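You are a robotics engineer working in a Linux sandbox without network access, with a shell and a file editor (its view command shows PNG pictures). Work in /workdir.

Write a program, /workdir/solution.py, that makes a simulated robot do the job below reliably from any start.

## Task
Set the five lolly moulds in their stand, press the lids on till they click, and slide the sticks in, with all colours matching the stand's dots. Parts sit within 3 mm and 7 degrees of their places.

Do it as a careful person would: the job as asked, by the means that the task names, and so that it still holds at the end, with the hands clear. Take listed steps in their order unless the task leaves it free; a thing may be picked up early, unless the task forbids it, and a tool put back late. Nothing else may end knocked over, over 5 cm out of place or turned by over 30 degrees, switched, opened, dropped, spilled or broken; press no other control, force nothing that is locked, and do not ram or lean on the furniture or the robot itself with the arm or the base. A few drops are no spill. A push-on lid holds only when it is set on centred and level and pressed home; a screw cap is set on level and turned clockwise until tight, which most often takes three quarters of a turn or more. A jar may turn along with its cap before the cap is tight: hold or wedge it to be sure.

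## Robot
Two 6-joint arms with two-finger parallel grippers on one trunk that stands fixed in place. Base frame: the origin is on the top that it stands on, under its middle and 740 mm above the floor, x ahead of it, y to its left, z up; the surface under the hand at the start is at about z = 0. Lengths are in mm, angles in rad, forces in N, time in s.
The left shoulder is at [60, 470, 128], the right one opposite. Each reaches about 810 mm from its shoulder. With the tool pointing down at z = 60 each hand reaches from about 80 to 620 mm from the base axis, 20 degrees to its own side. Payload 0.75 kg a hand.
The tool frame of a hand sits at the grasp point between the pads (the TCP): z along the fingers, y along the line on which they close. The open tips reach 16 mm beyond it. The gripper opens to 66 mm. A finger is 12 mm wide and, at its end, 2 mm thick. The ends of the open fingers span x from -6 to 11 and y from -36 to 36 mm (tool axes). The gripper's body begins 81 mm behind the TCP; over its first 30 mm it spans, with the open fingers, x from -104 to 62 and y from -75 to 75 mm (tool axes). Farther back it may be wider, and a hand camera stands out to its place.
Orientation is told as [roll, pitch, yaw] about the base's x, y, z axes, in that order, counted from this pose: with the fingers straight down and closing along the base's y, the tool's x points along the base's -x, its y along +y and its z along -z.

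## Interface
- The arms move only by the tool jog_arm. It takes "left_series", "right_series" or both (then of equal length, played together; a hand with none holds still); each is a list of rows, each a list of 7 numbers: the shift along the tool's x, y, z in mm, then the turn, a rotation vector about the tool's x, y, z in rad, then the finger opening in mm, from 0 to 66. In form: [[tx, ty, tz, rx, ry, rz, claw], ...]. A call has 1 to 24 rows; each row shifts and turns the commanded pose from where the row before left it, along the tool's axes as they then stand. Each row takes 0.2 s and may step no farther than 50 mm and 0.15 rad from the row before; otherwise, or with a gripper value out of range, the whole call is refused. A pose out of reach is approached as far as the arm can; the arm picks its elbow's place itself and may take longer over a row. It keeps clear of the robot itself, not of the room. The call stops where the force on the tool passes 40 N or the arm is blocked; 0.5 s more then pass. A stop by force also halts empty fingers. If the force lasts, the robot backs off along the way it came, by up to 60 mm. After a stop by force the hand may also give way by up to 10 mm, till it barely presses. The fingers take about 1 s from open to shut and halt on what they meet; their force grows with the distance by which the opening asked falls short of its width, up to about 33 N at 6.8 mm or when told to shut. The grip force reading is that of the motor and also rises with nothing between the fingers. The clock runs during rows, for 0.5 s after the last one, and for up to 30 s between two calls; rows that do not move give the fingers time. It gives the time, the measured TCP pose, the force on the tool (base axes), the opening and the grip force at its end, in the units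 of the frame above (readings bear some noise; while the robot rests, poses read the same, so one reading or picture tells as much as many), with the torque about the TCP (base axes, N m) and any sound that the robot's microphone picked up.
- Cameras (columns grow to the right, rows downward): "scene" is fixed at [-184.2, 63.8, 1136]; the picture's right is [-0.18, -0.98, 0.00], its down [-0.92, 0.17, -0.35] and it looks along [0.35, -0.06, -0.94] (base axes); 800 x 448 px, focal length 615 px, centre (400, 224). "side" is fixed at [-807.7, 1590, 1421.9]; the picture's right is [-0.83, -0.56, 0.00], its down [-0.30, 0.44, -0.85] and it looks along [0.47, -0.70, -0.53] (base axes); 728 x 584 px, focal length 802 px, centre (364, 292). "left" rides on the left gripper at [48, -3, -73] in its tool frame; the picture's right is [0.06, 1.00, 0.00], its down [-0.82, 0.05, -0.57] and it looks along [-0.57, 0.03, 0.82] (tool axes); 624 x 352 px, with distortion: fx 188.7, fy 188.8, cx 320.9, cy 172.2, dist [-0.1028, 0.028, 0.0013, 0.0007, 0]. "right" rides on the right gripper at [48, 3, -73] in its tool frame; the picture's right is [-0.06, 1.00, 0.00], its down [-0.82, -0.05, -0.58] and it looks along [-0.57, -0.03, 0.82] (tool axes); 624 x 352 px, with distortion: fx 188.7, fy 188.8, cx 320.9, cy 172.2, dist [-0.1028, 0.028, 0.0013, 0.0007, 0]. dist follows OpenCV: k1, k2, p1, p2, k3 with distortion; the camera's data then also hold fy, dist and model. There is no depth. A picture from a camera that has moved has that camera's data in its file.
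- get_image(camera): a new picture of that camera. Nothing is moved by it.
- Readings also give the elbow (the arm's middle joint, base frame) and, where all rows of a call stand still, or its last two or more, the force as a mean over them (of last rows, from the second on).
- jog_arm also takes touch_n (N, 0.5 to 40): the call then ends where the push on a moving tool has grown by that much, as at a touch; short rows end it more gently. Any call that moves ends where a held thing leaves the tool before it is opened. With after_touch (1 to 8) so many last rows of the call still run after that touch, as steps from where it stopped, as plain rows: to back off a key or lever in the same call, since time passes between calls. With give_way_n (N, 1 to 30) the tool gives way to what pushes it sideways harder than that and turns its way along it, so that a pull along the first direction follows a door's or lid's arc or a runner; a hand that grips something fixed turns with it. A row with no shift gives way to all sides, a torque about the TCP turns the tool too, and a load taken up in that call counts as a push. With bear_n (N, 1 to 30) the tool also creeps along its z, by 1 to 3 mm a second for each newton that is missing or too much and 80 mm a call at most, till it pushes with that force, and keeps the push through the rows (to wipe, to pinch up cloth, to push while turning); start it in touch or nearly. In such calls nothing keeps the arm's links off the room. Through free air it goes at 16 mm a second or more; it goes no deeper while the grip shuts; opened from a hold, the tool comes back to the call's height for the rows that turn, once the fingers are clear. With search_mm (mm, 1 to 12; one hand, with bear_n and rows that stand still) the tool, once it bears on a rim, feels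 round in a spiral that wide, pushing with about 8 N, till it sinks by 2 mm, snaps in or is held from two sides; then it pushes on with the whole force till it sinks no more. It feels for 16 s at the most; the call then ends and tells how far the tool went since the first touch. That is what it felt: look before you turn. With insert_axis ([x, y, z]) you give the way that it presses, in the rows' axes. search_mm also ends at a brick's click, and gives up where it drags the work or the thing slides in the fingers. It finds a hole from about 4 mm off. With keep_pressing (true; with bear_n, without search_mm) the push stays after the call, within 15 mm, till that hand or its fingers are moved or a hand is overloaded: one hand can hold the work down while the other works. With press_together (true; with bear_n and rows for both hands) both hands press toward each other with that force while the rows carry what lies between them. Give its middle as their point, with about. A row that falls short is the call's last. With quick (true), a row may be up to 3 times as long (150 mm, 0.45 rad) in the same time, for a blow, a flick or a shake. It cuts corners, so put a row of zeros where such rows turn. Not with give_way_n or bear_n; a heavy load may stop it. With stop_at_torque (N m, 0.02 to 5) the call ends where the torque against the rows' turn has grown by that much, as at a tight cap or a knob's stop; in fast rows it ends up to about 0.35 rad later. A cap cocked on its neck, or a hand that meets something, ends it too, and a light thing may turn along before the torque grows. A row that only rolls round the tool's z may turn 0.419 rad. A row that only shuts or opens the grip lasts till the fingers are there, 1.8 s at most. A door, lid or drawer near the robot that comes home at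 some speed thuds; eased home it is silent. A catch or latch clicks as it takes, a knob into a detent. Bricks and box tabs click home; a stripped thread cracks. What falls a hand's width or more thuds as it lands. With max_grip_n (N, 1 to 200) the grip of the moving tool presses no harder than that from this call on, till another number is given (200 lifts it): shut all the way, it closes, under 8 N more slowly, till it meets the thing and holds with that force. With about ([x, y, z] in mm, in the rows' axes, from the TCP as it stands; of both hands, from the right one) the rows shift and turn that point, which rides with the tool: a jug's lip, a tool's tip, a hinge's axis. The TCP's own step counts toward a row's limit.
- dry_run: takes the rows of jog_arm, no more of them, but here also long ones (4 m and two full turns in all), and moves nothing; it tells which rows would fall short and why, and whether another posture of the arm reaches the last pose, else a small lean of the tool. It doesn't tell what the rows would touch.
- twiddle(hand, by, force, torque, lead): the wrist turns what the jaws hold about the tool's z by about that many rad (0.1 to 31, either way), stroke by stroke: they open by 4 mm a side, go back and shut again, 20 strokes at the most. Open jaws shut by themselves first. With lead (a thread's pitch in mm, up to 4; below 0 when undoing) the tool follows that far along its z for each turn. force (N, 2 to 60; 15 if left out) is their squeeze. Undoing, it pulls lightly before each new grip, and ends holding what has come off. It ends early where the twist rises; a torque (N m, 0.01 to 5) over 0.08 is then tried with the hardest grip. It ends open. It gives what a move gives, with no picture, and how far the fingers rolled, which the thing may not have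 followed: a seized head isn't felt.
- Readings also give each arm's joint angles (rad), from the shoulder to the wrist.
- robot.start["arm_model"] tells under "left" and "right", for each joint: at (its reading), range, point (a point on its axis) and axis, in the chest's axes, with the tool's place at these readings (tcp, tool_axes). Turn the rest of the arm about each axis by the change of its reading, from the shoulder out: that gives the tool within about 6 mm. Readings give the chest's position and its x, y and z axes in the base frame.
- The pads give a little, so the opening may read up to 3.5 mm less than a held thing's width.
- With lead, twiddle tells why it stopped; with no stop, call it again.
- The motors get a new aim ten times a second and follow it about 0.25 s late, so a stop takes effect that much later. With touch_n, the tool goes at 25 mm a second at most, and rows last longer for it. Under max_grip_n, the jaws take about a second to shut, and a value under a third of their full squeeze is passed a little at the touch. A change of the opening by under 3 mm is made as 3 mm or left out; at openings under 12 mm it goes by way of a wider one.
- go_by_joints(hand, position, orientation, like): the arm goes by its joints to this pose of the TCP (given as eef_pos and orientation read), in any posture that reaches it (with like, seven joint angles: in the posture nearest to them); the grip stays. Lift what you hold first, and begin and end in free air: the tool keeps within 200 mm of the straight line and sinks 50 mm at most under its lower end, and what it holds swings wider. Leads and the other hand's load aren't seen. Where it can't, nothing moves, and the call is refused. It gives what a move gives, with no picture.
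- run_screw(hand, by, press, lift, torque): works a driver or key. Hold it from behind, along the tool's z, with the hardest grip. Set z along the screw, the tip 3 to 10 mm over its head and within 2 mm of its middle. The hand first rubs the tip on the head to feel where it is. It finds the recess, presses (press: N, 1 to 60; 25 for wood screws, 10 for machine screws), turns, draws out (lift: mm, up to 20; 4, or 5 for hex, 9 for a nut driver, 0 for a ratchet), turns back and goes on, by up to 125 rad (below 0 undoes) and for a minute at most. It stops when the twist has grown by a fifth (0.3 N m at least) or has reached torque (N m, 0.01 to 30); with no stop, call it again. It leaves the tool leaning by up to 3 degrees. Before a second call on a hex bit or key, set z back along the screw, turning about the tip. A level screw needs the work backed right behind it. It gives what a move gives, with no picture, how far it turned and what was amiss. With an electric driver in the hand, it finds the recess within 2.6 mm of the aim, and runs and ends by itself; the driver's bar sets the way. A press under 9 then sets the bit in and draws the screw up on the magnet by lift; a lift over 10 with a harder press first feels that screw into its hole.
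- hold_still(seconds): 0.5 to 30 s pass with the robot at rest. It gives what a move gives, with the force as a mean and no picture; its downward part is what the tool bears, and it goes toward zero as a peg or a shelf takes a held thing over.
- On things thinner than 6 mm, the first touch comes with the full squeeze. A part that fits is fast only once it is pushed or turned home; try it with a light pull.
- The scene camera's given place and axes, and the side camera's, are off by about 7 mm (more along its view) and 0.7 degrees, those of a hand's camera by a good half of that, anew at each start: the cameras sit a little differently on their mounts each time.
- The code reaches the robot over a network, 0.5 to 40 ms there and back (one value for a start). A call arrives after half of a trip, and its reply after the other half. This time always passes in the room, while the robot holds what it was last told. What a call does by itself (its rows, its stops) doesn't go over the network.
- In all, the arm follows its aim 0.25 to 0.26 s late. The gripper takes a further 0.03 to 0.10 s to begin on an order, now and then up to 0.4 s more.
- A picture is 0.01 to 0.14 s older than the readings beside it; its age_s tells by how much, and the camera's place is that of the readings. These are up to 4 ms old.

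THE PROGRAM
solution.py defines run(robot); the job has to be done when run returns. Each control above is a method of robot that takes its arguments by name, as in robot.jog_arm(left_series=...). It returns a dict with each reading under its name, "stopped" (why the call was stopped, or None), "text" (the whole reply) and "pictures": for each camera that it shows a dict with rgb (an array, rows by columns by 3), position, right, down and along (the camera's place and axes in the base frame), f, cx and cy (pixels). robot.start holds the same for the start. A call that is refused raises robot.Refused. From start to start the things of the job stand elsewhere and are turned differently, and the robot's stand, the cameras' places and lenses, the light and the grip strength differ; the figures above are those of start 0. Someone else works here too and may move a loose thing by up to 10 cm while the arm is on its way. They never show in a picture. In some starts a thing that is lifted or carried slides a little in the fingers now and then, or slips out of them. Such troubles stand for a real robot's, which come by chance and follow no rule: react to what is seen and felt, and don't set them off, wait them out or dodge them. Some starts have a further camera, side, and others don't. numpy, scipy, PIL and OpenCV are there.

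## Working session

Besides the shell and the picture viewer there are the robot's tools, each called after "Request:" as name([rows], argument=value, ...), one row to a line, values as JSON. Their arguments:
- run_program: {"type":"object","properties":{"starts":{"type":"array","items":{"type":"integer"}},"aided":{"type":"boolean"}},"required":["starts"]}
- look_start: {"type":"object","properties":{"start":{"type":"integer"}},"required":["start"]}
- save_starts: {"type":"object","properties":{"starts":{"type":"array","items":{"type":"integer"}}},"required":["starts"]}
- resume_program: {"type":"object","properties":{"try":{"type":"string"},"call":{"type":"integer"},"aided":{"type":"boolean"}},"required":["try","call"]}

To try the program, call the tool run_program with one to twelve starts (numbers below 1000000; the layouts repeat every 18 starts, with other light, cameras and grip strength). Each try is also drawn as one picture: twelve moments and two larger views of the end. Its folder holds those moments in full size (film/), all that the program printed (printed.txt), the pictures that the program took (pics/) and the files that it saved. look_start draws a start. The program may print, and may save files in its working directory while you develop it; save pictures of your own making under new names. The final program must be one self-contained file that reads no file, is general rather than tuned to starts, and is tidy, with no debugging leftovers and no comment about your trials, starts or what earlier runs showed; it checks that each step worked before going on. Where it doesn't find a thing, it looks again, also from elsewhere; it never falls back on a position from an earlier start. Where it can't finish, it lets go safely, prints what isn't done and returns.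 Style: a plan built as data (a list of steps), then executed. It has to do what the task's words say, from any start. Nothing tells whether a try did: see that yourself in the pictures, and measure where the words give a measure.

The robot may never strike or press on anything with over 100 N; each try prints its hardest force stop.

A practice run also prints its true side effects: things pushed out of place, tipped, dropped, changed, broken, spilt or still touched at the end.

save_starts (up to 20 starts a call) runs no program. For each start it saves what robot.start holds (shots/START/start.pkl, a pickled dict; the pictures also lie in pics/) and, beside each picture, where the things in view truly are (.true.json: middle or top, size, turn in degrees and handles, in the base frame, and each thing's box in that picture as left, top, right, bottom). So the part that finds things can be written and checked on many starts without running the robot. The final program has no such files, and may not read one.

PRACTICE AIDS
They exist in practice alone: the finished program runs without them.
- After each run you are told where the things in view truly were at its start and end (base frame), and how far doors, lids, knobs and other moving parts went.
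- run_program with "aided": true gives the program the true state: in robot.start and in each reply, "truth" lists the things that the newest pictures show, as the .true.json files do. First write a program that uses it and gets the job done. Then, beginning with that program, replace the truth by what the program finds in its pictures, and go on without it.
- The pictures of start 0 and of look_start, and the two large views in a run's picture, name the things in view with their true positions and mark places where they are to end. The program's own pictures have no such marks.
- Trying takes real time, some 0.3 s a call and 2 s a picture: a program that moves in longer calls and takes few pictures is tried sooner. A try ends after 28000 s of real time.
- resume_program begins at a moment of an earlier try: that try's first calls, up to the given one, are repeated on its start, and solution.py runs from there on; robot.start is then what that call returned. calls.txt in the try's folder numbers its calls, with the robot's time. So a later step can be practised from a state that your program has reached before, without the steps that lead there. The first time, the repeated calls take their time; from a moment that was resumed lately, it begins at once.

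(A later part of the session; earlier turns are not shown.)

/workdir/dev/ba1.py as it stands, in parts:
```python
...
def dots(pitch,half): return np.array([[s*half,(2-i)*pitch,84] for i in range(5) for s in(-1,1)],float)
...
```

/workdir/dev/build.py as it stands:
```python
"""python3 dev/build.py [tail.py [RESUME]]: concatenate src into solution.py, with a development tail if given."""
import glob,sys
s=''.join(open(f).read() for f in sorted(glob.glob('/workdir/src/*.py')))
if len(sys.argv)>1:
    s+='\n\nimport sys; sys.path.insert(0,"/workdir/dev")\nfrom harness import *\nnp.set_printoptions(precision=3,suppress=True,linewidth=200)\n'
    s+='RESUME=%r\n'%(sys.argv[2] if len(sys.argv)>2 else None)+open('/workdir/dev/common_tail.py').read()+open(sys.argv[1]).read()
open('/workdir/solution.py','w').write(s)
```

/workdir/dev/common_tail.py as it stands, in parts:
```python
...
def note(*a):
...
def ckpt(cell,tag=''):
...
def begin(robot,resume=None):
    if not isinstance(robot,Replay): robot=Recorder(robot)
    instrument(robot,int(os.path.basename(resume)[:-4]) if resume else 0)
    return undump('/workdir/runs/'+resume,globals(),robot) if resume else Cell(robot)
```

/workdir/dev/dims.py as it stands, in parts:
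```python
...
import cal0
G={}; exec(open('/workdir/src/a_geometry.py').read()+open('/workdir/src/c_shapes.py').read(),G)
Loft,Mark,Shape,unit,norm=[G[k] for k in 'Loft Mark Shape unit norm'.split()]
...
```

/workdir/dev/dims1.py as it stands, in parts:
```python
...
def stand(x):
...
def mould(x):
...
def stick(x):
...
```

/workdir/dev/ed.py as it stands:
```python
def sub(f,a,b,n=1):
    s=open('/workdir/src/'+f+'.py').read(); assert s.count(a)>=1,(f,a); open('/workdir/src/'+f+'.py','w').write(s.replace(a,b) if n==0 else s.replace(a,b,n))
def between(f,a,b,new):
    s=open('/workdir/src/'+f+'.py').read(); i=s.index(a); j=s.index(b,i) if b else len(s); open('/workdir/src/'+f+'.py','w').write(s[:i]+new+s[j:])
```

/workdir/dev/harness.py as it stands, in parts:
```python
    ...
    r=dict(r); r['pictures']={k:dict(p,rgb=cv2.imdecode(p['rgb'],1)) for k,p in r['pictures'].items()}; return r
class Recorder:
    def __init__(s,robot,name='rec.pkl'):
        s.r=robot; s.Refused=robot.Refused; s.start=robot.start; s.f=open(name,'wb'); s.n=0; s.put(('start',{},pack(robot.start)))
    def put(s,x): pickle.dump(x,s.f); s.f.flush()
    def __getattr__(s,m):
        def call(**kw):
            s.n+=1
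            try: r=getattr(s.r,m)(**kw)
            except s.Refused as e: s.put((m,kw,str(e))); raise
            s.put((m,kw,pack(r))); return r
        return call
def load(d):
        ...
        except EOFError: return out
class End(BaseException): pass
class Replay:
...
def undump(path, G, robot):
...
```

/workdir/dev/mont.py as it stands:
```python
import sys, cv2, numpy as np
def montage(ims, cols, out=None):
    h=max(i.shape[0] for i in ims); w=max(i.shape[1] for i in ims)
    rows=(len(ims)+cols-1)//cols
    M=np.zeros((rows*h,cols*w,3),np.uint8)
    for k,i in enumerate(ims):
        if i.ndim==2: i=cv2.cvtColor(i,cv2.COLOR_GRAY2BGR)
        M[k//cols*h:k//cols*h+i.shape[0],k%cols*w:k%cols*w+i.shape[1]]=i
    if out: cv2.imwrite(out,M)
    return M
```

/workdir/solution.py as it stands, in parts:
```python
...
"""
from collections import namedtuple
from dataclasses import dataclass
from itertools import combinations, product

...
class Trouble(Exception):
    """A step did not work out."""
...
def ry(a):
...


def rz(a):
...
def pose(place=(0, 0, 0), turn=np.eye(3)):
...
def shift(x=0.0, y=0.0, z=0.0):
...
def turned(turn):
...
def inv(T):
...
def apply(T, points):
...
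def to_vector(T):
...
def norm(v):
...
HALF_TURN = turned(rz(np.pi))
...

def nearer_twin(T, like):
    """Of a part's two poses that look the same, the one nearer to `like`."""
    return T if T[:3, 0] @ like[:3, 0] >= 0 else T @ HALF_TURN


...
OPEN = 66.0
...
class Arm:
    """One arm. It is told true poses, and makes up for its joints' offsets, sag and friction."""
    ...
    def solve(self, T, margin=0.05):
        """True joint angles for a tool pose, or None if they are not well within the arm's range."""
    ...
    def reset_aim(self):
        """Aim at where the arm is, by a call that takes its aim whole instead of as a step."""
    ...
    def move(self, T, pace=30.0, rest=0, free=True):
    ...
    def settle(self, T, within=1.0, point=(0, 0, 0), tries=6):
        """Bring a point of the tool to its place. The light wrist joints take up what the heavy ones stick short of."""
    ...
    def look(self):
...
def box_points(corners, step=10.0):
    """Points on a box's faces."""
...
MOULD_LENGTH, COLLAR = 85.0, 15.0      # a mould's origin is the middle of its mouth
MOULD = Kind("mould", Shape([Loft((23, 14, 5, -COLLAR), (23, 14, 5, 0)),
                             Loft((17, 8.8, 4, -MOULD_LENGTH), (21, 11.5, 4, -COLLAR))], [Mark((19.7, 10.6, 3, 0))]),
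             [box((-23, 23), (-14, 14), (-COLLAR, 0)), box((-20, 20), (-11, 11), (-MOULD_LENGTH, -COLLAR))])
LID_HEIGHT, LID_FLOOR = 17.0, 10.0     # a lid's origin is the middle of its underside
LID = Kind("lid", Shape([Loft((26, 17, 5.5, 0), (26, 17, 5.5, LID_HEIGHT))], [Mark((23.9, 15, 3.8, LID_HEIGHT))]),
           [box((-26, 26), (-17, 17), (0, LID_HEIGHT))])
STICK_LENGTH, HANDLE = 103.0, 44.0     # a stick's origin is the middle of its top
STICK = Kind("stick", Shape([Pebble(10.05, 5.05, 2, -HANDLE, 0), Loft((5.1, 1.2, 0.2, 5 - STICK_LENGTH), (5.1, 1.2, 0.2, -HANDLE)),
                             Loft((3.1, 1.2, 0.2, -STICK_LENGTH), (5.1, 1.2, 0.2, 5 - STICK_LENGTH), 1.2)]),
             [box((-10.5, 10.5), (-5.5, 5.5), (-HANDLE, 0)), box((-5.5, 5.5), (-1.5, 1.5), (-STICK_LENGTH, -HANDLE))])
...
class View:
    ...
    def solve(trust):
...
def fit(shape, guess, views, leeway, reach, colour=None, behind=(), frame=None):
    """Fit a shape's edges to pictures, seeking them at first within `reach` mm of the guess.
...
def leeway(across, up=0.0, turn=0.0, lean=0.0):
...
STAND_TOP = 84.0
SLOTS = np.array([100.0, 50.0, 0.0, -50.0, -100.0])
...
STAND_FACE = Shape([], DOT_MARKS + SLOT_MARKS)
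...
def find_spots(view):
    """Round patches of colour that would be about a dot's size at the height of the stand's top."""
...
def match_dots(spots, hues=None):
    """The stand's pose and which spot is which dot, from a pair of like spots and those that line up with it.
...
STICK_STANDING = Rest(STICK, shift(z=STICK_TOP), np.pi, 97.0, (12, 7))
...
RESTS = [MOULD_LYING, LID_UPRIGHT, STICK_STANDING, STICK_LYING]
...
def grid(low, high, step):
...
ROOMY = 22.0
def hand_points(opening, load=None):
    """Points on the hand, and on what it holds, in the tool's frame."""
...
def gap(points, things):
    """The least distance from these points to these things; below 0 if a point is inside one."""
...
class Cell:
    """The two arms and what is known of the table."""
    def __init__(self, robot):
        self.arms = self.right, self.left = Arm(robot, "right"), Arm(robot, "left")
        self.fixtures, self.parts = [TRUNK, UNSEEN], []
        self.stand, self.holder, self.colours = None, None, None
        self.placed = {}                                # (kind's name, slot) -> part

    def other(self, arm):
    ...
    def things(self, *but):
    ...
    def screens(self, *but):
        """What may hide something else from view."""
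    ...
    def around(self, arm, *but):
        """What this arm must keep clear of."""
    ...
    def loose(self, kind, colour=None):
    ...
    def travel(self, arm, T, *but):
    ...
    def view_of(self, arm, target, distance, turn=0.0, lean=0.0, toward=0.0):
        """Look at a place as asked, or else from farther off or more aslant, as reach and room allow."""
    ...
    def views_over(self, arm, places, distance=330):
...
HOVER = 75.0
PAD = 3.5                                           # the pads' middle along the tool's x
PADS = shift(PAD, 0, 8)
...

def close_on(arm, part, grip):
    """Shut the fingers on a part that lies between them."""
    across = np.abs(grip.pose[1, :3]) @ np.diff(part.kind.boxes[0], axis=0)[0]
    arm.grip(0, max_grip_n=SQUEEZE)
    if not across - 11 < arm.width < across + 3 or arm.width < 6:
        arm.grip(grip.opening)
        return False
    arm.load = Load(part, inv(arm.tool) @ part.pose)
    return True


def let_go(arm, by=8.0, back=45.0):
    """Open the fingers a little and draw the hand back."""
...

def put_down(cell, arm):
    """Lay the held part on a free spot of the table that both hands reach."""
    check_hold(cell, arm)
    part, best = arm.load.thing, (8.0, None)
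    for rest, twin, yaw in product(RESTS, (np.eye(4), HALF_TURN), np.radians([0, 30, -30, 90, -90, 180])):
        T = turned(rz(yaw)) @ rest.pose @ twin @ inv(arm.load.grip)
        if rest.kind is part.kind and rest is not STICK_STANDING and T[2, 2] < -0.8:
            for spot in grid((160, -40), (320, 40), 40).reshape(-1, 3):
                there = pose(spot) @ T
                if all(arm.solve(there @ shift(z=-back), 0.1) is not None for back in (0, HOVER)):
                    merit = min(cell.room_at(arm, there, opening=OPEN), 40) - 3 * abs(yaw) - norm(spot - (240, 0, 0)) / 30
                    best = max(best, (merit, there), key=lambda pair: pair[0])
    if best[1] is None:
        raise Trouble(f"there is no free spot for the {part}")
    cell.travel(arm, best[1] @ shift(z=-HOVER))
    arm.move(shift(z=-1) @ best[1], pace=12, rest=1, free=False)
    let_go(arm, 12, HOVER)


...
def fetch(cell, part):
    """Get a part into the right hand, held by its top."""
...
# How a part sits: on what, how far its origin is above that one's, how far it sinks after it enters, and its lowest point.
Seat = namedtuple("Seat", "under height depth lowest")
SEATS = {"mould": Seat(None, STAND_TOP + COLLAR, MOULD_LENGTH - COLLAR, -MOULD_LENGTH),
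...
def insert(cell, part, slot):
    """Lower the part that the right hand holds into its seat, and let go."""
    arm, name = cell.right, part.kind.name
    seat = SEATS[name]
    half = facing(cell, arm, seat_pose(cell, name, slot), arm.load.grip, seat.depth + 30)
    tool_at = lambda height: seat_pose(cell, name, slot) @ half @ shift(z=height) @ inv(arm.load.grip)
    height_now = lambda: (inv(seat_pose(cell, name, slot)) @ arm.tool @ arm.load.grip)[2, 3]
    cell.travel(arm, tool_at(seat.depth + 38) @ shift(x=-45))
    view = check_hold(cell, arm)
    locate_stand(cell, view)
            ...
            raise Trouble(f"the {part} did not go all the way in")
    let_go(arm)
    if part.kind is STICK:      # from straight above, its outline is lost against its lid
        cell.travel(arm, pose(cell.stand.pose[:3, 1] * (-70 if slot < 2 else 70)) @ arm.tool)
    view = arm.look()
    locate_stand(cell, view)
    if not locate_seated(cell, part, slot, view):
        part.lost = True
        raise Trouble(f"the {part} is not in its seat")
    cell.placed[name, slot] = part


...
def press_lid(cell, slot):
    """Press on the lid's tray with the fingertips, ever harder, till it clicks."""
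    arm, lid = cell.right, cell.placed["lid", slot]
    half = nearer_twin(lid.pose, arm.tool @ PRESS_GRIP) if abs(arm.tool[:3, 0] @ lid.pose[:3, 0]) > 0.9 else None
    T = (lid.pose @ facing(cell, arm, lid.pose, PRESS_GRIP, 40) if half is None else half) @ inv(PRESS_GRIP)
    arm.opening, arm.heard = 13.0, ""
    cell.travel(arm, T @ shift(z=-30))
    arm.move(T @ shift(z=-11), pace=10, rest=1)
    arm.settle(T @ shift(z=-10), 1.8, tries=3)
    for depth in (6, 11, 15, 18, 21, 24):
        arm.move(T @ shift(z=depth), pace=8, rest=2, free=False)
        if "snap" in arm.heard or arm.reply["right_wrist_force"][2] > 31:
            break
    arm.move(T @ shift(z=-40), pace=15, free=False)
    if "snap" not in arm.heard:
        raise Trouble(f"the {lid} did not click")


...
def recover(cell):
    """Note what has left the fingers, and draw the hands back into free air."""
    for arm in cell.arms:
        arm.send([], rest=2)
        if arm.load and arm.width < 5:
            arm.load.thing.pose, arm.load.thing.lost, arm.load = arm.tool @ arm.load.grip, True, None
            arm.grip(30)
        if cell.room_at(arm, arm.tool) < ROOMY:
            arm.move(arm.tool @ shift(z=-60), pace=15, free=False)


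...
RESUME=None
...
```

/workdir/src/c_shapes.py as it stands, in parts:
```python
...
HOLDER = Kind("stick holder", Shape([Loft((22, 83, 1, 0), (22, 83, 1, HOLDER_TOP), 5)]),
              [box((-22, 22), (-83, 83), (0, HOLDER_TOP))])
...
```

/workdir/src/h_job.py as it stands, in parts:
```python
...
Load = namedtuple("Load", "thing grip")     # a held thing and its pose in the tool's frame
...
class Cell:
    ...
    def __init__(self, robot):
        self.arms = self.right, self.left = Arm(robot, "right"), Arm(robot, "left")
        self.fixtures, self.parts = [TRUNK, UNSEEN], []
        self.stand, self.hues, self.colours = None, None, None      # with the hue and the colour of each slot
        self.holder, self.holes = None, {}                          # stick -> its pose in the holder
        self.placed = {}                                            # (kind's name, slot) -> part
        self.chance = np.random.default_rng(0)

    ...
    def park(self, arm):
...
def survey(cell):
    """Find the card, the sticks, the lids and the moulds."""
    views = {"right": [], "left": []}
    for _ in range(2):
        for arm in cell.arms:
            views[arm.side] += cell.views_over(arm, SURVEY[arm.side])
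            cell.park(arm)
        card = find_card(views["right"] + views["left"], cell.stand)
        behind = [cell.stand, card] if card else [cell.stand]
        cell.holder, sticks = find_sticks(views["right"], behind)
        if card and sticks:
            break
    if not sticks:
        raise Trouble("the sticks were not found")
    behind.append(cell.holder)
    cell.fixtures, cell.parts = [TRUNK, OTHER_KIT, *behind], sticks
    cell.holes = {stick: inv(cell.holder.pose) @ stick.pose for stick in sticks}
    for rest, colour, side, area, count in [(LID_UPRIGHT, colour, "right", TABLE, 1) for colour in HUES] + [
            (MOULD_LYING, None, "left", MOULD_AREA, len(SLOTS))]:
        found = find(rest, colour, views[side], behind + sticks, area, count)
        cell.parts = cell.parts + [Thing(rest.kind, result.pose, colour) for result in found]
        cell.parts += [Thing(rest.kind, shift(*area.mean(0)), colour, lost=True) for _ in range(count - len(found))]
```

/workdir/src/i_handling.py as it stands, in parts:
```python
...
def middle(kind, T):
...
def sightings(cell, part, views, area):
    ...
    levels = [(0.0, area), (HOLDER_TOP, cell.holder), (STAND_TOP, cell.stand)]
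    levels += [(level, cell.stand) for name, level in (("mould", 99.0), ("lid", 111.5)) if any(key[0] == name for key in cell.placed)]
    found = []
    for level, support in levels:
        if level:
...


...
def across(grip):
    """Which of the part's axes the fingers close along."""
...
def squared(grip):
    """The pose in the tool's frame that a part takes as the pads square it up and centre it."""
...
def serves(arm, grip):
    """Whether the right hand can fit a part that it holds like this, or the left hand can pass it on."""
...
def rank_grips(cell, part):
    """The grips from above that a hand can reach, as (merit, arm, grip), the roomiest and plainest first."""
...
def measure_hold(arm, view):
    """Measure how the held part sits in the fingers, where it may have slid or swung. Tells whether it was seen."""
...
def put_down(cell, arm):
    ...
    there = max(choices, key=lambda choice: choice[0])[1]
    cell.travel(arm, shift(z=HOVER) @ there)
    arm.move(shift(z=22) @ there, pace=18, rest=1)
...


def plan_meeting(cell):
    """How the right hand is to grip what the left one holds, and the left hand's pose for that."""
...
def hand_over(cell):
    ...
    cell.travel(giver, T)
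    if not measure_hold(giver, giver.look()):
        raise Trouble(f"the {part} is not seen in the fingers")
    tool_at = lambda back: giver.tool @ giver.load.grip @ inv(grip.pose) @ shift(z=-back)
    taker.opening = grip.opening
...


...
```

```bash
cd /workdir && cat > src/j_fitting.py <<'EOF'


# ---------------------------------------------------------------- fitting the parts

# How a part sits: on what, how far its origin is above that one's, how far it sinks after it enters, and its lowest point.
Seat = namedtuple("Seat", "under height depth lowest")
SEATS = {"mould": Seat(None, STAND_TOP + COLLAR, MOULD_LENGTH - COLLAR, -MOULD_LENGTH),
         "lid": Seat("mould", -4.5, 4.5, 0.0),
         "stick": Seat("lid", LID_FLOOR + HANDLE, STICK_LENGTH - HANDLE, -STICK_LENGTH)}
PRESS_GRIP = pose((PAD, 0, 16 + LID_FLOOR), FROM_TOP)       # a lid, when the fingertips stand in its tray
SEAT_VIEWS = [(-0.8, 0.45, -0.8), (-0.8, 0.45, 0.8), (0.8, 0.4, 0.0)]     # turn, lean and its heading, from the arm's bearing


def seat_pose(cell, name, slot):
    seat = SEATS[name]
    base = cell.placed[seat.under, slot].pose if seat.under else cell.stand.pose @ shift(y=SLOTS[slot])
    return base @ shift(z=seat.height)


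def move_stand(cell, T):
    for part in cell.placed.values():
        part.pose = T @ inv(cell.stand.pose) @ part.pose
    cell.stand.pose = T


def locate_stand(cell, view):
    """Refine the stand's pose, and with it that of all it holds. Tells whether it was seen."""
    result = fit(STAND_FACE, cell.stand.pose, [view], leeway(3, 2, 0.02), 6, behind=cell.screens(cell.stand),
                 frame=cell.stand.pose @ shift(z=STAND_TOP))
    if result.match > 0.6:
        move_stand(cell, result.pose)
    return result.match > 0.6


def seek_stand(cell):
    """Find the stand again by its dots."""
    for aside in (0, 110, -110):
        for view in cell.views_over(cell.right, apply(cell.stand.pose, (0, aside, 0))[:2], 260, STAND_TOP):
            place, pairs = match_dots(find_spots(view), cell.hues)
            if pairs:
                move_stand(cell, place)
                if locate_stand(cell, view):
                    return


def locate_seated(cell, part, slot, view):
    """Refine the pose of a part that should be in its seat. Tells whether it is seen there."""
    seat = seat_pose(cell, part.kind.name, slot)
    result = fit(part.kind.shape, seat, [view], leeway(1.5, 1, 0.03, 0.01), 4, part.colour, cell.screens(part))
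    off = to_vector(inv(seat) @ result.pose)
    seen = result.match > 0.6 and result.count > 40 and norm(off[:3] * [1, 1, 0.6]) < 2 and norm(off[3:]) < 0.07
    if seen:
        part.pose, part.lost = seat @ pose((*off[:2], 0), rz(off[5])), False
    return seen


def is_seated(cell, part, slot, here=False):
    """Whether the part is seen in its seat, from where the hand is or else from elsewhere."""
    shown = lambda view: view and locate_stand(cell, view) and locate_seated(cell, part, slot, view)
    top = apply(seat_pose(cell, part.kind.name, slot), (0, 0, 0))
    return here and shown(cell.right.look()) or any(shown(cell.view_of(cell.right, top, 150, *way)) for way in SEAT_VIEWS)


def plan_insertion(cell, name, slot):
    """Which way round to set the held part, and the hand's pose from which to see both it and its seat."""
    arm, depth, choices = cell.right, SEATS[name].depth, []
    for half, (lift, aside) in product((np.eye(4), HALF_TURN), ((38, 45), (24, 45), (24, 20))):
        seated = seat_pose(cell, name, slot) @ half @ inv(arm.load.grip)
        watch = shift(z=depth + lift) @ seated @ shift(x=-aside)
        joints = [arm.solve(T, 0.1) for T in (seated, shift(z=depth + 24) @ seated, watch)]
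        if all(q is not None for q in joints):
            room = gap(apply(watch, hand_points(arm.width, arm.load)), cell.around(arm))
            choices.append((min(room, 12) / 2 + (lift + aside) / 20 - abs(joints[0][5]), half, watch))
    if not choices:
        put_down(cell, arm)
        raise Trouble(f"the {name} was not held so that it reaches its seat")
    return max(choices, key=lambda choice: choice[0])[1:]


def insert(cell, part, slot):
    """Lower the part that the right hand holds into its seat, and let go."""
    arm, name = cell.right, part.kind.name
    seat = SEATS[name]
    half, watch = plan_insertion(cell, name, slot)
    tool_at = lambda height: seat_pose(cell, name, slot) @ half @ shift(z=height) @ inv(arm.load.grip)
    height_now = lambda: (inv(seat_pose(cell, name, slot)) @ arm.tool @ arm.load.grip)[2, 3]
    cell.travel(arm, watch)
    view = look_at_hold(cell, arm)
    if not locate_stand(cell, view):
        seek_stand(cell)
        raise Trouble("the stand was not where it had been")
    if seat.under:
        locate_seated(cell, cell.placed[seat.under, slot], slot, view)
    arm.move(tool_at(seat.depth + 22), pace=20)
    arm.move(tool_at(seat.depth + 5), pace=10, rest=1)
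    arm.settle(tool_at(seat.depth + 4), 0.9, apply(arm.load.grip, (0, 0, seat.lowest)), tries=4)
    arm.heard = ""
    for height, pace in ((seat.depth - 8, 5), (seat.depth - 22, 7), (-3, 10))[:3 if seat.depth > 22 else 1]:
        arm.move(tool_at(height), pace, rest=1, free=False)
        if height_now() > height + (5.2 if pace == 5 else 7):
            arm.move(tool_at(seat.depth + 22), pace=10, free=False)
            raise Trouble(f"the {part} caught on its way in")
    let_go(arm)


def place(cell, part, slot):
    """Bring a part into its seat. One that was lost right over it may have dropped in by itself."""
    over_seat = norm((part.pose - seat_pose(cell, part.kind.name, slot))[:2, 3]) < 30
    if not (over_seat and held_part(cell) is not part and is_seated(cell, part, slot)):
        fetch(cell, part)
        insert(cell, part, slot)
        if not is_seated(cell, part, slot, here=part.kind is not STICK):    # from above, a stick is lost against its lid
            part.lost = True
            raise Trouble(f"the {part} is not in its seat")
    cell.placed[part.kind.name, slot] = part


def set_mould(cell, slot):
    """Take the mould that is hardest to get at first, while the stand is still low."""
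    def urgency(mould):
        ranked = [] if held_part(cell) or mould.lost else rank_grips(cell, mould)
        return mould is held_part(cell), mould.lost, -ranked[0][0] if ranked else -np.inf

    place(cell, max(cell.loose(MOULD), key=urgency), slot)


def set_lid(cell, slot):
    place(cell, *cell.loose(LID, cell.colours[slot]), slot)


def press_lid(cell, slot):
    """Press on the lid's tray with the fingertips, ever harder, till it clicks. One that does not is set on anew."""
    if ("lid", slot) not in cell.placed:
        set_lid(cell, slot)
    arm, lid = cell.right, cell.placed["lid", slot]
    twins = [lid.pose @ half @ inv(PRESS_GRIP) for half in (np.eye(4), HALF_TURN)]
    T = min(twins, key=lambda twin: np.inf if (q := arm.solve(twin, 0.1)) is None else abs(q[5] - arm.joints[5]))
    arm.opening = 13.0
    for most in (31, 36):
        cell.travel(arm, T @ shift(z=-30))
        arm.move(T @ shift(z=-11), pace=10, rest=1)
        arm.settle(T @ shift(z=-10), 1.8, tries=3)
        for depth in (6, 11, 15, 18, 21, 24, 27, 30):
            arm.move(T @ shift(z=depth), pace=8, rest=2, free=False)
            if "snap" in arm.heard or arm.reply["right_wrist_force"][2] > most:
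                break
        arm.move(T @ shift(z=-40), pace=15, free=False)
        if "snap" in arm.heard:
            return
    del cell.placed["lid", slot]
    fetch(cell, lid)
    raise Trouble(f"the {lid} did not click")


def slide_stick(cell, slot):
    place(cell, *cell.loose(STICK, cell.colours[slot]), slot)


def clear_hands(cell):
    for arm in cell.arms:
        cell.park(arm)


def recover(cell):
    """Note what has left the fingers, and draw the hands back into free air."""
    for arm in cell.arms:
        arm.note(arm.robot.hold_still(seconds=0.5))
        if arm.load and arm.width < 5:
            arm.load.thing.pose, arm.load.thing.lost, arm.load = arm.tool @ arm.load.grip, True, None
            arm.grip(30)
    if cell.left.load and cell.right.load:
        let_go(cell.left, 20, 70)
    arms = sorted(cell.arms, key=lambda arm: arm.load is not None)
    for arm in arms:
        for _ in range(4):
            points = apply(arm.tool, hand_points(arm.width, arm.load))
            if min(gap(points, cell.around(arm)), points[:, 2].min() - 20) < ROOMY:
                with suppress(Trouble):
                    arm.move(shift(z=25) @ arm.tool if arm.load else arm.tool @ shift(z=-25), pace=13, free=False)
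    for arm in arms:
        cell.park(arm)
        arm.reset_aim()


def set_aside(cell):
    """Put down whatever is held."""
    for arm in cell.arms:
        if arm.load:
            put_down(cell, arm)
EOF
cat > src/z_run.py <<'EOF'


# ---------------------------------------------------------------- the plan

Step = namedtuple("Step", "title action arguments")
TRIES = 8


def per_slot(*entries):
    return [Step(title.format(slot + 1), action, (slot,)) for slot in range(len(SLOTS)) for title, action in entries]


PLAN = [Step("raise the hands", get_ready, ()),
        Step("find the stand and its colours", find_stand, ()),
        Step("find the parts", survey, ()),
        *per_slot(("set mould {} in the stand", set_mould)),
        *per_slot(("set lid {} on its mould", set_lid), ("press lid {} till it clicks", press_lid)),
        *per_slot(("slide stick {} in", slide_stick)),
        Step("draw the hands clear", clear_hands, ())]


def attempt(cell, title, action, arguments=()):
    """Tells whether the action went through."""
    try:
        action(cell, *arguments)
        return True
    except (Trouble, cell.robot.Refused) as trouble:
        print(f"{title}: {trouble}")
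        return False


def carry_out(cell, step):
    """Try a step, and again after a mishap, now and then with a new grip. Tells whether it was done."""
    for count in range(1, TRIES + 1):
        if attempt(cell, *step):
            return True
        attempt(cell, "draw back", recover)
        if count % 4 == 0 and not attempt(cell, "put the part down", set_aside):
            attempt(cell, "draw back", recover)
    return False


def run(robot):
    cell = Cell(robot)
    for done, step in enumerate(PLAN):
        if not carry_out(cell, step):
            attempt(cell, "draw the hands clear", clear_hands)
            print("Not done:", "; ".join(step.title for step in PLAN[done:]))
            return
    print("All five lolly moulds stand in their places with lids clicked on and sticks in.")
EOF
cat > /tmp/e1.py <<'EOF'
exec(open('/workdir/dev/ed.py').read())
sub('a_geometry','from collections import namedtuple\n','from collections import namedtuple\nfrom contextlib import suppress\n')
between('a_geometry','\n\ndef nearer_twin',None,'')
sub('h_job','''        self.arms = self.right, self.left = Arm(robot, "right"), Arm(robot, "left")
''','''        self.robot = robot
        self.arms = self.right, self.left = Arm(robot, "right"), Arm(robot, "left")
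''')
sub('h_job','''        self.holder, self.holes = None, {}                          # stick -> its pose in the holder
        self.placed = {}                                            # (kind's name, slot) -> part
''','''        self.holder, self.placed = None, {}                         # placed: (kind's name, slot) -> part
''')
sub('h_job','''    cell.holes = {stick: inv(cell.holder.pose) @ stick.pose for stick in sticks}
''','')
sub('i_handling','''    levels += [(level, cell.stand) for name, level in (("mould", 99.0), ("lid", 111.5)) if any(key[0] == name for key in cell.placed)]
''','''    tops = {name: apply(other.pose, other.kind.boxes[0][1])[2] for (name, _), other in cell.placed.items() if name != "stick"}
    levels += [(level, cell.stand) for level in tops.values()]
''')
sub('i_handling','''def close_on(arm''','''def look_at_hold(cell, arm):
    """A view in which the held part has been measured; if it does not show, against another background."""
    start = arm.tool
    for aside in ((0, 0, 0), (0, -50, 10), (-50, 0, 10)):
        if any(aside):
            cell.travel(arm, pose(aside) @ start)
        view = arm.look()
        if measure_hold(arm, view):
            return view
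    raise Trouble(f"the {arm.load.thing} is not seen in the fingers")


def held_part(cell):
    return next((arm.load.thing for arm in cell.arms if arm.load), None)


def close_on(arm''')
sub('i_handling','''    if not measure_hold(giver, giver.look()):
        raise Trouble(f"the {part} is not seen in the fingers")
''','''    look_at_hold(cell, giver)
''')
between('i_handling','def put_down','    cell.travel(arm, shift(z=HOVER) @ there)','''def free_spot(cell, arm):
    """The tool's pose for setting the held part on the table where both hands reach it, as level as the hand allows."""
    part, grip = arm.load
    hand, own = hand_points(OPEN), np.concatenate([box_points(corners) for corners in part.kind.boxes])
    choices = []
    for rest, twin, tilt in product(RESTS, (np.eye(4), HALF_TURN), np.arange(-0.6, 0.61, 0.2)):
        level = rest.pose @ twin @ inv(grip)
        T = level @ PADS @ turned(ry(tilt)) @ inv(PADS)
        T = shift(z=apply(level @ grip, own)[:, 2].min() - apply(T @ grip, own)[:, 2].min()) @ T
        if rest.kind is part.kind and rest is not STICK_STANDING and apply(T, hand)[:, 2].min() > 1 and T[2, 2] < -0.3:
            choices += [(100 * abs(tilt) + 10 * T[2, 2] + 5 * abs(yaw) + norm(spot - (240, 0, 0)) / 30, pose(spot, rz(yaw)) @ T)
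                        for yaw in np.radians([0, 30, -30, 90, -90, 180]) for spot in grid((140, -40), (340, 60), 33).reshape(-1, 3)]
    points = hand_points(OPEN, arm.load)
    for room, (_, T) in product((35, 10), sorted(choices, key=lambda choice: choice[0])[:500]):
        if all(arm.solve(at, 0.1) is not None for at in (T, T @ shift(z=-HOVER), shift(z=HOVER) @ T)) \\
                and gap(apply(T, points), cell.things(part)) > room:
            return T
    raise Trouble(f"there is no free spot for the {part}")


def put_down(cell, arm):
    cell.park(cell.other(arm))
    measure_hold(arm, arm.look())
    there = free_spot(cell, arm)
''')
EOF
python3 /tmp/e1.py
cat > dev/tail_run.py <<'EOF'
def run(robot):
    cell=begin(robot,RESUME); first=getattr(cell,'step',0); t0=time.time()
    G=globals(); att0=attempt
    def att1(cell,title,action,arguments=()):
        def act(*a):
            try: action(*a)
            except Exception as e: note('TROUBLE',title,repr(e),[f.name for f in traceback.extract_tb(e.__traceback__)][1:]); raise
        ok=att0(cell,title,act,arguments)
        if title=='draw back': ckpt(cell,'recovered')
        return ok
    G['attempt']=att1
    for k,step in enumerate(PLAN):
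        if k<first: continue
        cell.step=k
        if k>2: ckpt(cell,'%s t=%d'%(step.title,time.time()-t0))
        if not carry_out(cell,step): print('NOT DONE',step.title); return
    print('ALL DONE')
EOF
python3 - <<'EOF'
s=open('/workdir/dev/harness.py').read()
s=s.replace("""            s.n+=1
            try: r=getattr(s.r,m)(**kw)""","""            s.n+=1
            if s.n>CAP[0] or time.time()-s.t0>CAP[1]: raise End('dev cap')
            try: r=getattr(s.r,m)(**kw)""").replace("s.n=0; s.put(('start'","s.n=0; s.t0=time.time(); s.put(('start'").replace("class Recorder:","CAP=[2200,2400]\nclass Recorder:").replace("class End(BaseException)","class End(Exception)")
open('/workdir/dev/harness.py','w').write(s)
s=open('/workdir/dev/common_tail.py').read()
s=s.replace("return undump('/workdir/runs/'+resume,globals(),robot) if resume else Cell(robot)","cell=undump('/workdir/runs/'+resume,globals(),robot) if resume else Cell(robot); cell.robot=robot; return cell")
open('/workdir/dev/common_tail.py','w').write(s)
EOF
python3 dev/build.py && python3 -c "
import ast;ast.parse(open('solution.py').read())
exec(open('solution.py').read()); print([s.title for s in PLAN])"; python3 -m pyflakes solution.py 2>&1 | head; ls runs/*/ck/64.pkl runs/*/survey.pkl; for d in runs/01[678]*; do echo $d $(ls $d/ck | sort -n | tr '\n' ' '); done
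```

```text
['raise the hands', 'find the stand and its colours', 'find the parts', 'set mould 1 in the stand', 'set mould 2 in the stand', 'set mould 3 in the stand', 'set mould 4 in the stand', 'set mould 5 in the stand', 'set lid 1 on its mould', 'press lid 1 till it clicks', 'set lid 2 on its mould', 'press lid 2 till it clicks', 'set lid 3 on its mould', 'press lid 3 till it clicks', 'set lid 4 on its mould', 'press lid 4 till it clicks', 'set lid 5 on its mould', 'press lid 5 till it clicks', 'slide stick 1 in', 'slide stick 2 in', 'slide stick 3 in', 'slide stick 4 in', 'slide stick 5 in', 'draw the hands clear']
python3.13: No module named pyflakes
runs/006_start2/survey.pkl
runs/007_start0/survey.pkl
runs/007_start1/survey.pkl
runs/007_start3/survey.pkl
runs/007_start4/survey.pkl
runs/007_start5/survey.pkl
runs/007_start6/survey.pkl
runs/007_start7/survey.pkl
runs/007_start8/survey.pkl
runs/007_start9/survey.pkl
runs/008_start1/ck/64.pkl
runs/016_start0/ck/64.pkl
runs/017_start0/ck/64.pkl
runs/017_start10/ck/64.pkl
runs/017_start11/ck/64.pkl
runs/017_start2/ck/64.pkl
runs/018_start10/ck/64.pkl
runs/018_start11/ck/64.pkl
runs/018_start12/ck/64.pkl
runs/018_start13/ck/64.pkl
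runs/018_start14/ck/64.pkl
runs/018_start15/ck/64.pkl
runs/018_start16/ck/64.pkl
runs/018_start2/ck/64.pkl
runs/016_start0 64.pkl 93.pkl 125.pkl 158.pkl 186.pkl 220.pkl 222.pkl 224.pkl 226.pkl 228.pkl 230.pkl
runs/016_start2 66.pkl 98.pkl 130.pkl 162.pkl 194.pkl
runs/017_start0 64.pkl 95.pkl 123.pkl 154.pkl 181.pkl 217.pkl 233.pkl 238.pkl 256.pkl 265.pkl 271.pkl 288.pkl 293.pkl 309.pkl 314.pkl 334.pkl 338.pkl 360.pkl 382.pkl 384.pkl 386.pkl 388.pkl
runs/017_start10 64.pkl 94.pkl 127.pkl 140.pkl 151.pkl 178.pkl 183.pkl 187.pkl 191.pkl 195.pkl
runs/017_start11 64.pkl 79.pkl 100.pkl 113.pkl 131.pkl 151.pkl 175.pkl 184.pkl 211.pkl 215.pkl 219.pkl 223.pkl 227.pkl
runs/017_start2 64.pkl 96.pkl 119.pkl 123.pkl 133.pkl 164.pkl 195.pkl 206.pkl 219.pkl 229.pkl 242.pkl
runs/018_start10 64.pkl 96.pkl 131.pkl 167.pkl 198.pkl
runs/018_start11 64.pkl 98.pkl 130.pkl 159.pkl 192.pkl 194.pkl 196.pkl 198.pkl 200.pkl 202.pkl
runs/018_start12 64.pkl 97.pkl 127.pkl 161.pkl 192.pkl 199.pkl 231.pkl 249.pkl 258.pkl 274.pkl 279.pkl 299.pkl 305.pkl 321.pkl 325.pkl 341.pkl
runs/018_start13 64.pkl 99.pkl 132.pkl 165.pkl 200.pkl 233.pkl 249.pkl 257.pkl 277.pkl 284.pkl 301.pkl 311.pkl 316.pkl 337.pkl 342.pkl 358.pkl 363.pkl 374.pkl 376.pkl 378.pkl 380.pkl 382.pkl
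runs/018_start14 64.pkl 85.pkl 87.pkl 89.pkl 91.pkl 93.pkl
runs/018_start15 64.pkl 97.pkl 134.pkl 162.pkl 926.pkl 934.pkl 936.pkl 938.pkl 940.pkl
runs/018_start16 64.pkl 96.pkl 128.pkl 156.pkl 188.pkl 222.pkl 242.pkl 247.pkl 264.pkl 270.pkl 287.pkl 292.pkl 308.pkl 314.pkl 330.pkl 334.pkl 352.pkl 373.pkl 393.pkl 411.pkl 433.pkl 437.pkl 441.pkl 445.pkl 449.pkl
runs/018_start2 64.pkl 96.pkl 125.pkl 158.pkl 194.pkl 225.pkl 241.pkl 246.pkl 262.pkl 267.pkl 284.pkl 289.pkl 306.pkl 310.pkl 329.pkl 333.pkl 351.pkl 370.pkl 388.pkl 406.pkl 425.pkl
```

```bash
cd /workdir && cat > /tmp/e2.py <<'EOF'
exec(open('/workdir/dev/ed.py').read())
sub('j_fitting','''    if not locate_stand(cell, view):
        seek_stand(cell)
        raise Trouble("the stand was not where it had been")
    if seat.under:
        locate_seated(cell, cell.placed[seat.under, slot], slot, view)
''','''    if not any([locate_stand(cell, view), seat.under and locate_seated(cell, cell.placed[seat.under, slot], slot, view)]):
        seek_stand(cell)
        raise Trouble("the stand was not where it had been")
''')
sub('j_fitting','''    shown = lambda view: view and locate_stand(cell, view) and locate_seated(cell, part, slot, view)
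    top = apply(seat_pose(cell, part.kind.name, slot), (0, 0, 0))
    return here and shown(cell.right.look()) or any(shown(cell.view_of(cell.right, top, 150, *way)) for way in SEAT_VIEWS)
''','''    target = seat_pose(cell, part.kind.name, slot)[:3, 3]
    for way in [None] * here + SEAT_VIEWS:
        view = cell.view_of(cell.right, target, 150, *way) if way else cell.right.look()
        if view:
            locate_stand(cell, view)
            if locate_seated(cell, part, slot, view):
                return True
    return False
''')
EOF
python3 /tmp/e2.py
cat > dev/v1.py <<'EOF'
exec(open('/workdir/dev/core.py').read())
class R0:
    class Refused(Exception): pass
    def dry_run(s,**k): return {'text':''}
def cell_of(f):
    c=undump('/workdir/runs/'+f,globals(),R0()); c.robot=c.right.robot
    c.holder=[t for t in c.fixtures if t.kind is HOLDER][0]
    return c
if __name__=='__main__':
  for f in ['008_start1','017_start0']+['018_start%d'%k for k in (2,10,11,12,13,14,15,16)]:
    c=cell_of(f+'/ck/64.pkl'); print(f,c.stand.pose[:2,3]); t=time.time()
    slot={'mould':0,'lid':0,'stick':0}
    for kind in (MOULD,LID,STICK):
      for slot in range(5):
        loose=[p for p in c.parts if p.kind is kind and p not in c.placed.values() and (kind is MOULD or p.colour==c.colours[slot])]
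        rk={p:rank_grips(c,p) for p in loose}
        p=max(loose,key=lambda p:-rk[p][0][0] if rk[p] else -np.inf)
        if not rk[p]: print('  NO GRIP',p,p.pose[:3,3]); 
        else:
          m,arm,g=rk[p][0]; T=p.pose@inv(g.pose); s=''
          arm.load=Load(p,squared(g.pose))
          if not serves(arm,arm.load.grip): free_spot(c,arm); s='SHUTTLE'
          elif arm is c.left:
            g2,T2=plan_meeting(c); s='meet %d %s %.2f'%(across(g2.pose),T2[:3,3].round(),T2[2,2]); c.left.load=None; c.right.load=Load(p,g2.pose)
          if c.right.load and s!='SHUTTLE':
            c.right.width=30; h,w=plan_insertion(c,kind.name,slot); s+=' q5 %.1f'%c.right.solve(w)[5]
          if m<8 or kind is MOULD and slot==0: print('  ',p,middle(kind,p.pose).round(),'%.1f'%m,arm.side,'across',across(g.pose),g.opening,'cost %.1f'%g.cost,s)
          c.left.load=c.right.load=None
        p.pose=seat_pose(c,kind.name,slot); c.placed[kind.name,slot]=p
    print('  t',round(time.time()-t,1))
EOF
python3 dev/v1.py
```

```text
Traceback (most recent call last):
  File "/workdir/dev/v1.py", line 11, in <module>
    c=cell_of(f+'/ck/64.pkl'); print(f,c.stand.pose[:2,3]); t=time.time()
  File "/workdir/dev/v1.py", line 7, in cell_of
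    c.holder=[t for t in c.fixtures if t.kind is HOLDER][0]
                         ^^^^^^^^^^
AttributeError: 'Cell' object has no attribute 'fixtures'
```

```bash
cd /workdir && sed -i "s/\['008_start1','017_start0'\]/['017_start0']/" dev/v1.py && python3 dev/v1.py
```

```text
017_start0 [ 299.828 -221.793]
   mould [ 295. -402.  248.] 8.0 left across 0 66.0 cost 2.0 meet 1 [300.  69. 133.] -0.77 q5 0.9
   mould [ 295. -402.  248.] 6.1 left across 0 66.0 cost 4.0 meet 1 [300.  69. 135.] -0.83 q5 0.8
   yellow lid [ 295. -402.  280.] -0.4 right across 0 66.0 cost 3.0  q5 -0.8
  t 25.5
018_start2 [ 307.81  -165.943]
   mould [ 298. -404.  250.] 10.0 left across 0 66.0 cost 0.0 meet 1 [300.  69. 132.] -0.71 q5 0.9
   mould [ 298. -404.  250.] 7.6 left across 0 66.0 cost 2.0 meet 1 [300.  69. 133.] -0.77 q5 0.9
  t 28.9
018_start10 [ 304.24  -269.439]
   mould [ 303. -399.  281.] -7.4 right across 0 55 cost 8.5 SHUTTLE
   mould [ 296. -401.  249.] 6.1 left across 0 66.0 cost 4.0 meet 1 [300.  69. 135.] -0.83 q5 0.7
   mould [ 296. -401.  249.] 6.1 left across 0 66.0 cost 4.0 meet 1 [300.  69. 135.] -0.83 q5 0.6
   yellow lid [ 293. -402.  278.] -1.8 right across 0 66.0 cost 8.4  q5 -0.6
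  t 26.9
018_start11 [ 304.964 -168.145]
   mould [ 300. -399.  280.] -7.8 right across 0 55 cost 8.5 SHUTTLE
   mould [ 293. -401.  249.] 2.6 left across 0 47 cost 7.0 meet 1 [300.  69. 133.] -0.77 q5 0.9
   mould [ 293. -401.  249.] 5.9 left across 0 66.0 cost 4.0 meet 1 [300.  69. 135.] -0.83 q5 0.8
   red lid [ 293. -401.  280.] 7.9 right across 0 66.0 cost 2.4  q5 -0.5
  t 26.7
018_start12 [ 358.103 -166.027]
   mould [ 297. -403.  253.] 10.0 left across 0 66.0 cost 0.0 meet 1 [300.  69. 132.] -0.71 q5 0.9
   mould [ 297. -403.  253.] 8.0 left across 0 66.0 cost 2.0 meet 1 [300.  69. 133.] -0.77 q5 0.8
   mould [ 297. -403.  253.] 8.0 left across 0 66.0 cost 2.0 meet 1 [300.  69. 133.] -0.77 q5 0.7
  t 23.9
018_start13 [ 359.035 -163.52 ]
   mould [ 296. -401.  252.] 10.0 left across 0 66.0 cost 0.0 meet 1 [300.  69. 132.] -0.71 q5 0.9
   green lid [ 295. -402.  284.] 3.3 right across 1 54 cost 3.0  q5 0.6
   blue lid [ 295. -402.  284.] 7.1 right across 0 66.0 cost 3.0  q5 -0.8
  t 22.8
018_start14 [ 359.177 -162.915]
   mould [ 292. -402.  246.] 9.3 left across 0 66.0 cost 0.0 meet 1 [300.  69. 132.] -0.71 q5 0.9
   mould [ 292. -402.  246.] 6.5 left across 0 66.0 cost 2.0 meet 1 [300.  69. 133.] -0.77 q5 0.8
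  t 23.7
018_start15 [ 306.086 -262.88 ]
   mould [ 304. -398.  284.] -7.4 right across 0 55 cost 8.5 SHUTTLE
   mould [ 304. -398.  288.] 1.0 right across 0 66.0 cost 0.0 SHUTTLE
   mould [ 297. -400.  253.] 6.1 left across 0 66.0 cost 2.0 meet 1 [300.  69. 133.] -0.77 q5 0.6
   orange lid [ 296. -400.  285.] 4.1 right across 0 66.0 cost 3.0  q5 -0.6
  NO GRIP blue lid [ 300. -180.    0.]
  t 23.8
018_start16 [ 356.007 -210.445]
   mould [ 296. -404.  251.] 1.0 left across 0 66.0 cost 9.0 meet 1 [301.  69. 138.] -0.88 q5 0.8
   mould [ 296. -404.  251.] 3.6 left across 0 66.0 cost 5.0 meet 1 [301.  70. 135.] -0.77 q5 0.7
   yellow lid [ 296. -404.  282.] 1.6 right across 1 54 cost 3.0  q5 0.6
  t 26.3
```

```bash
cd /workdir && python3 dev/build.py dev/tail_run.py
```

```text
(no output)
```

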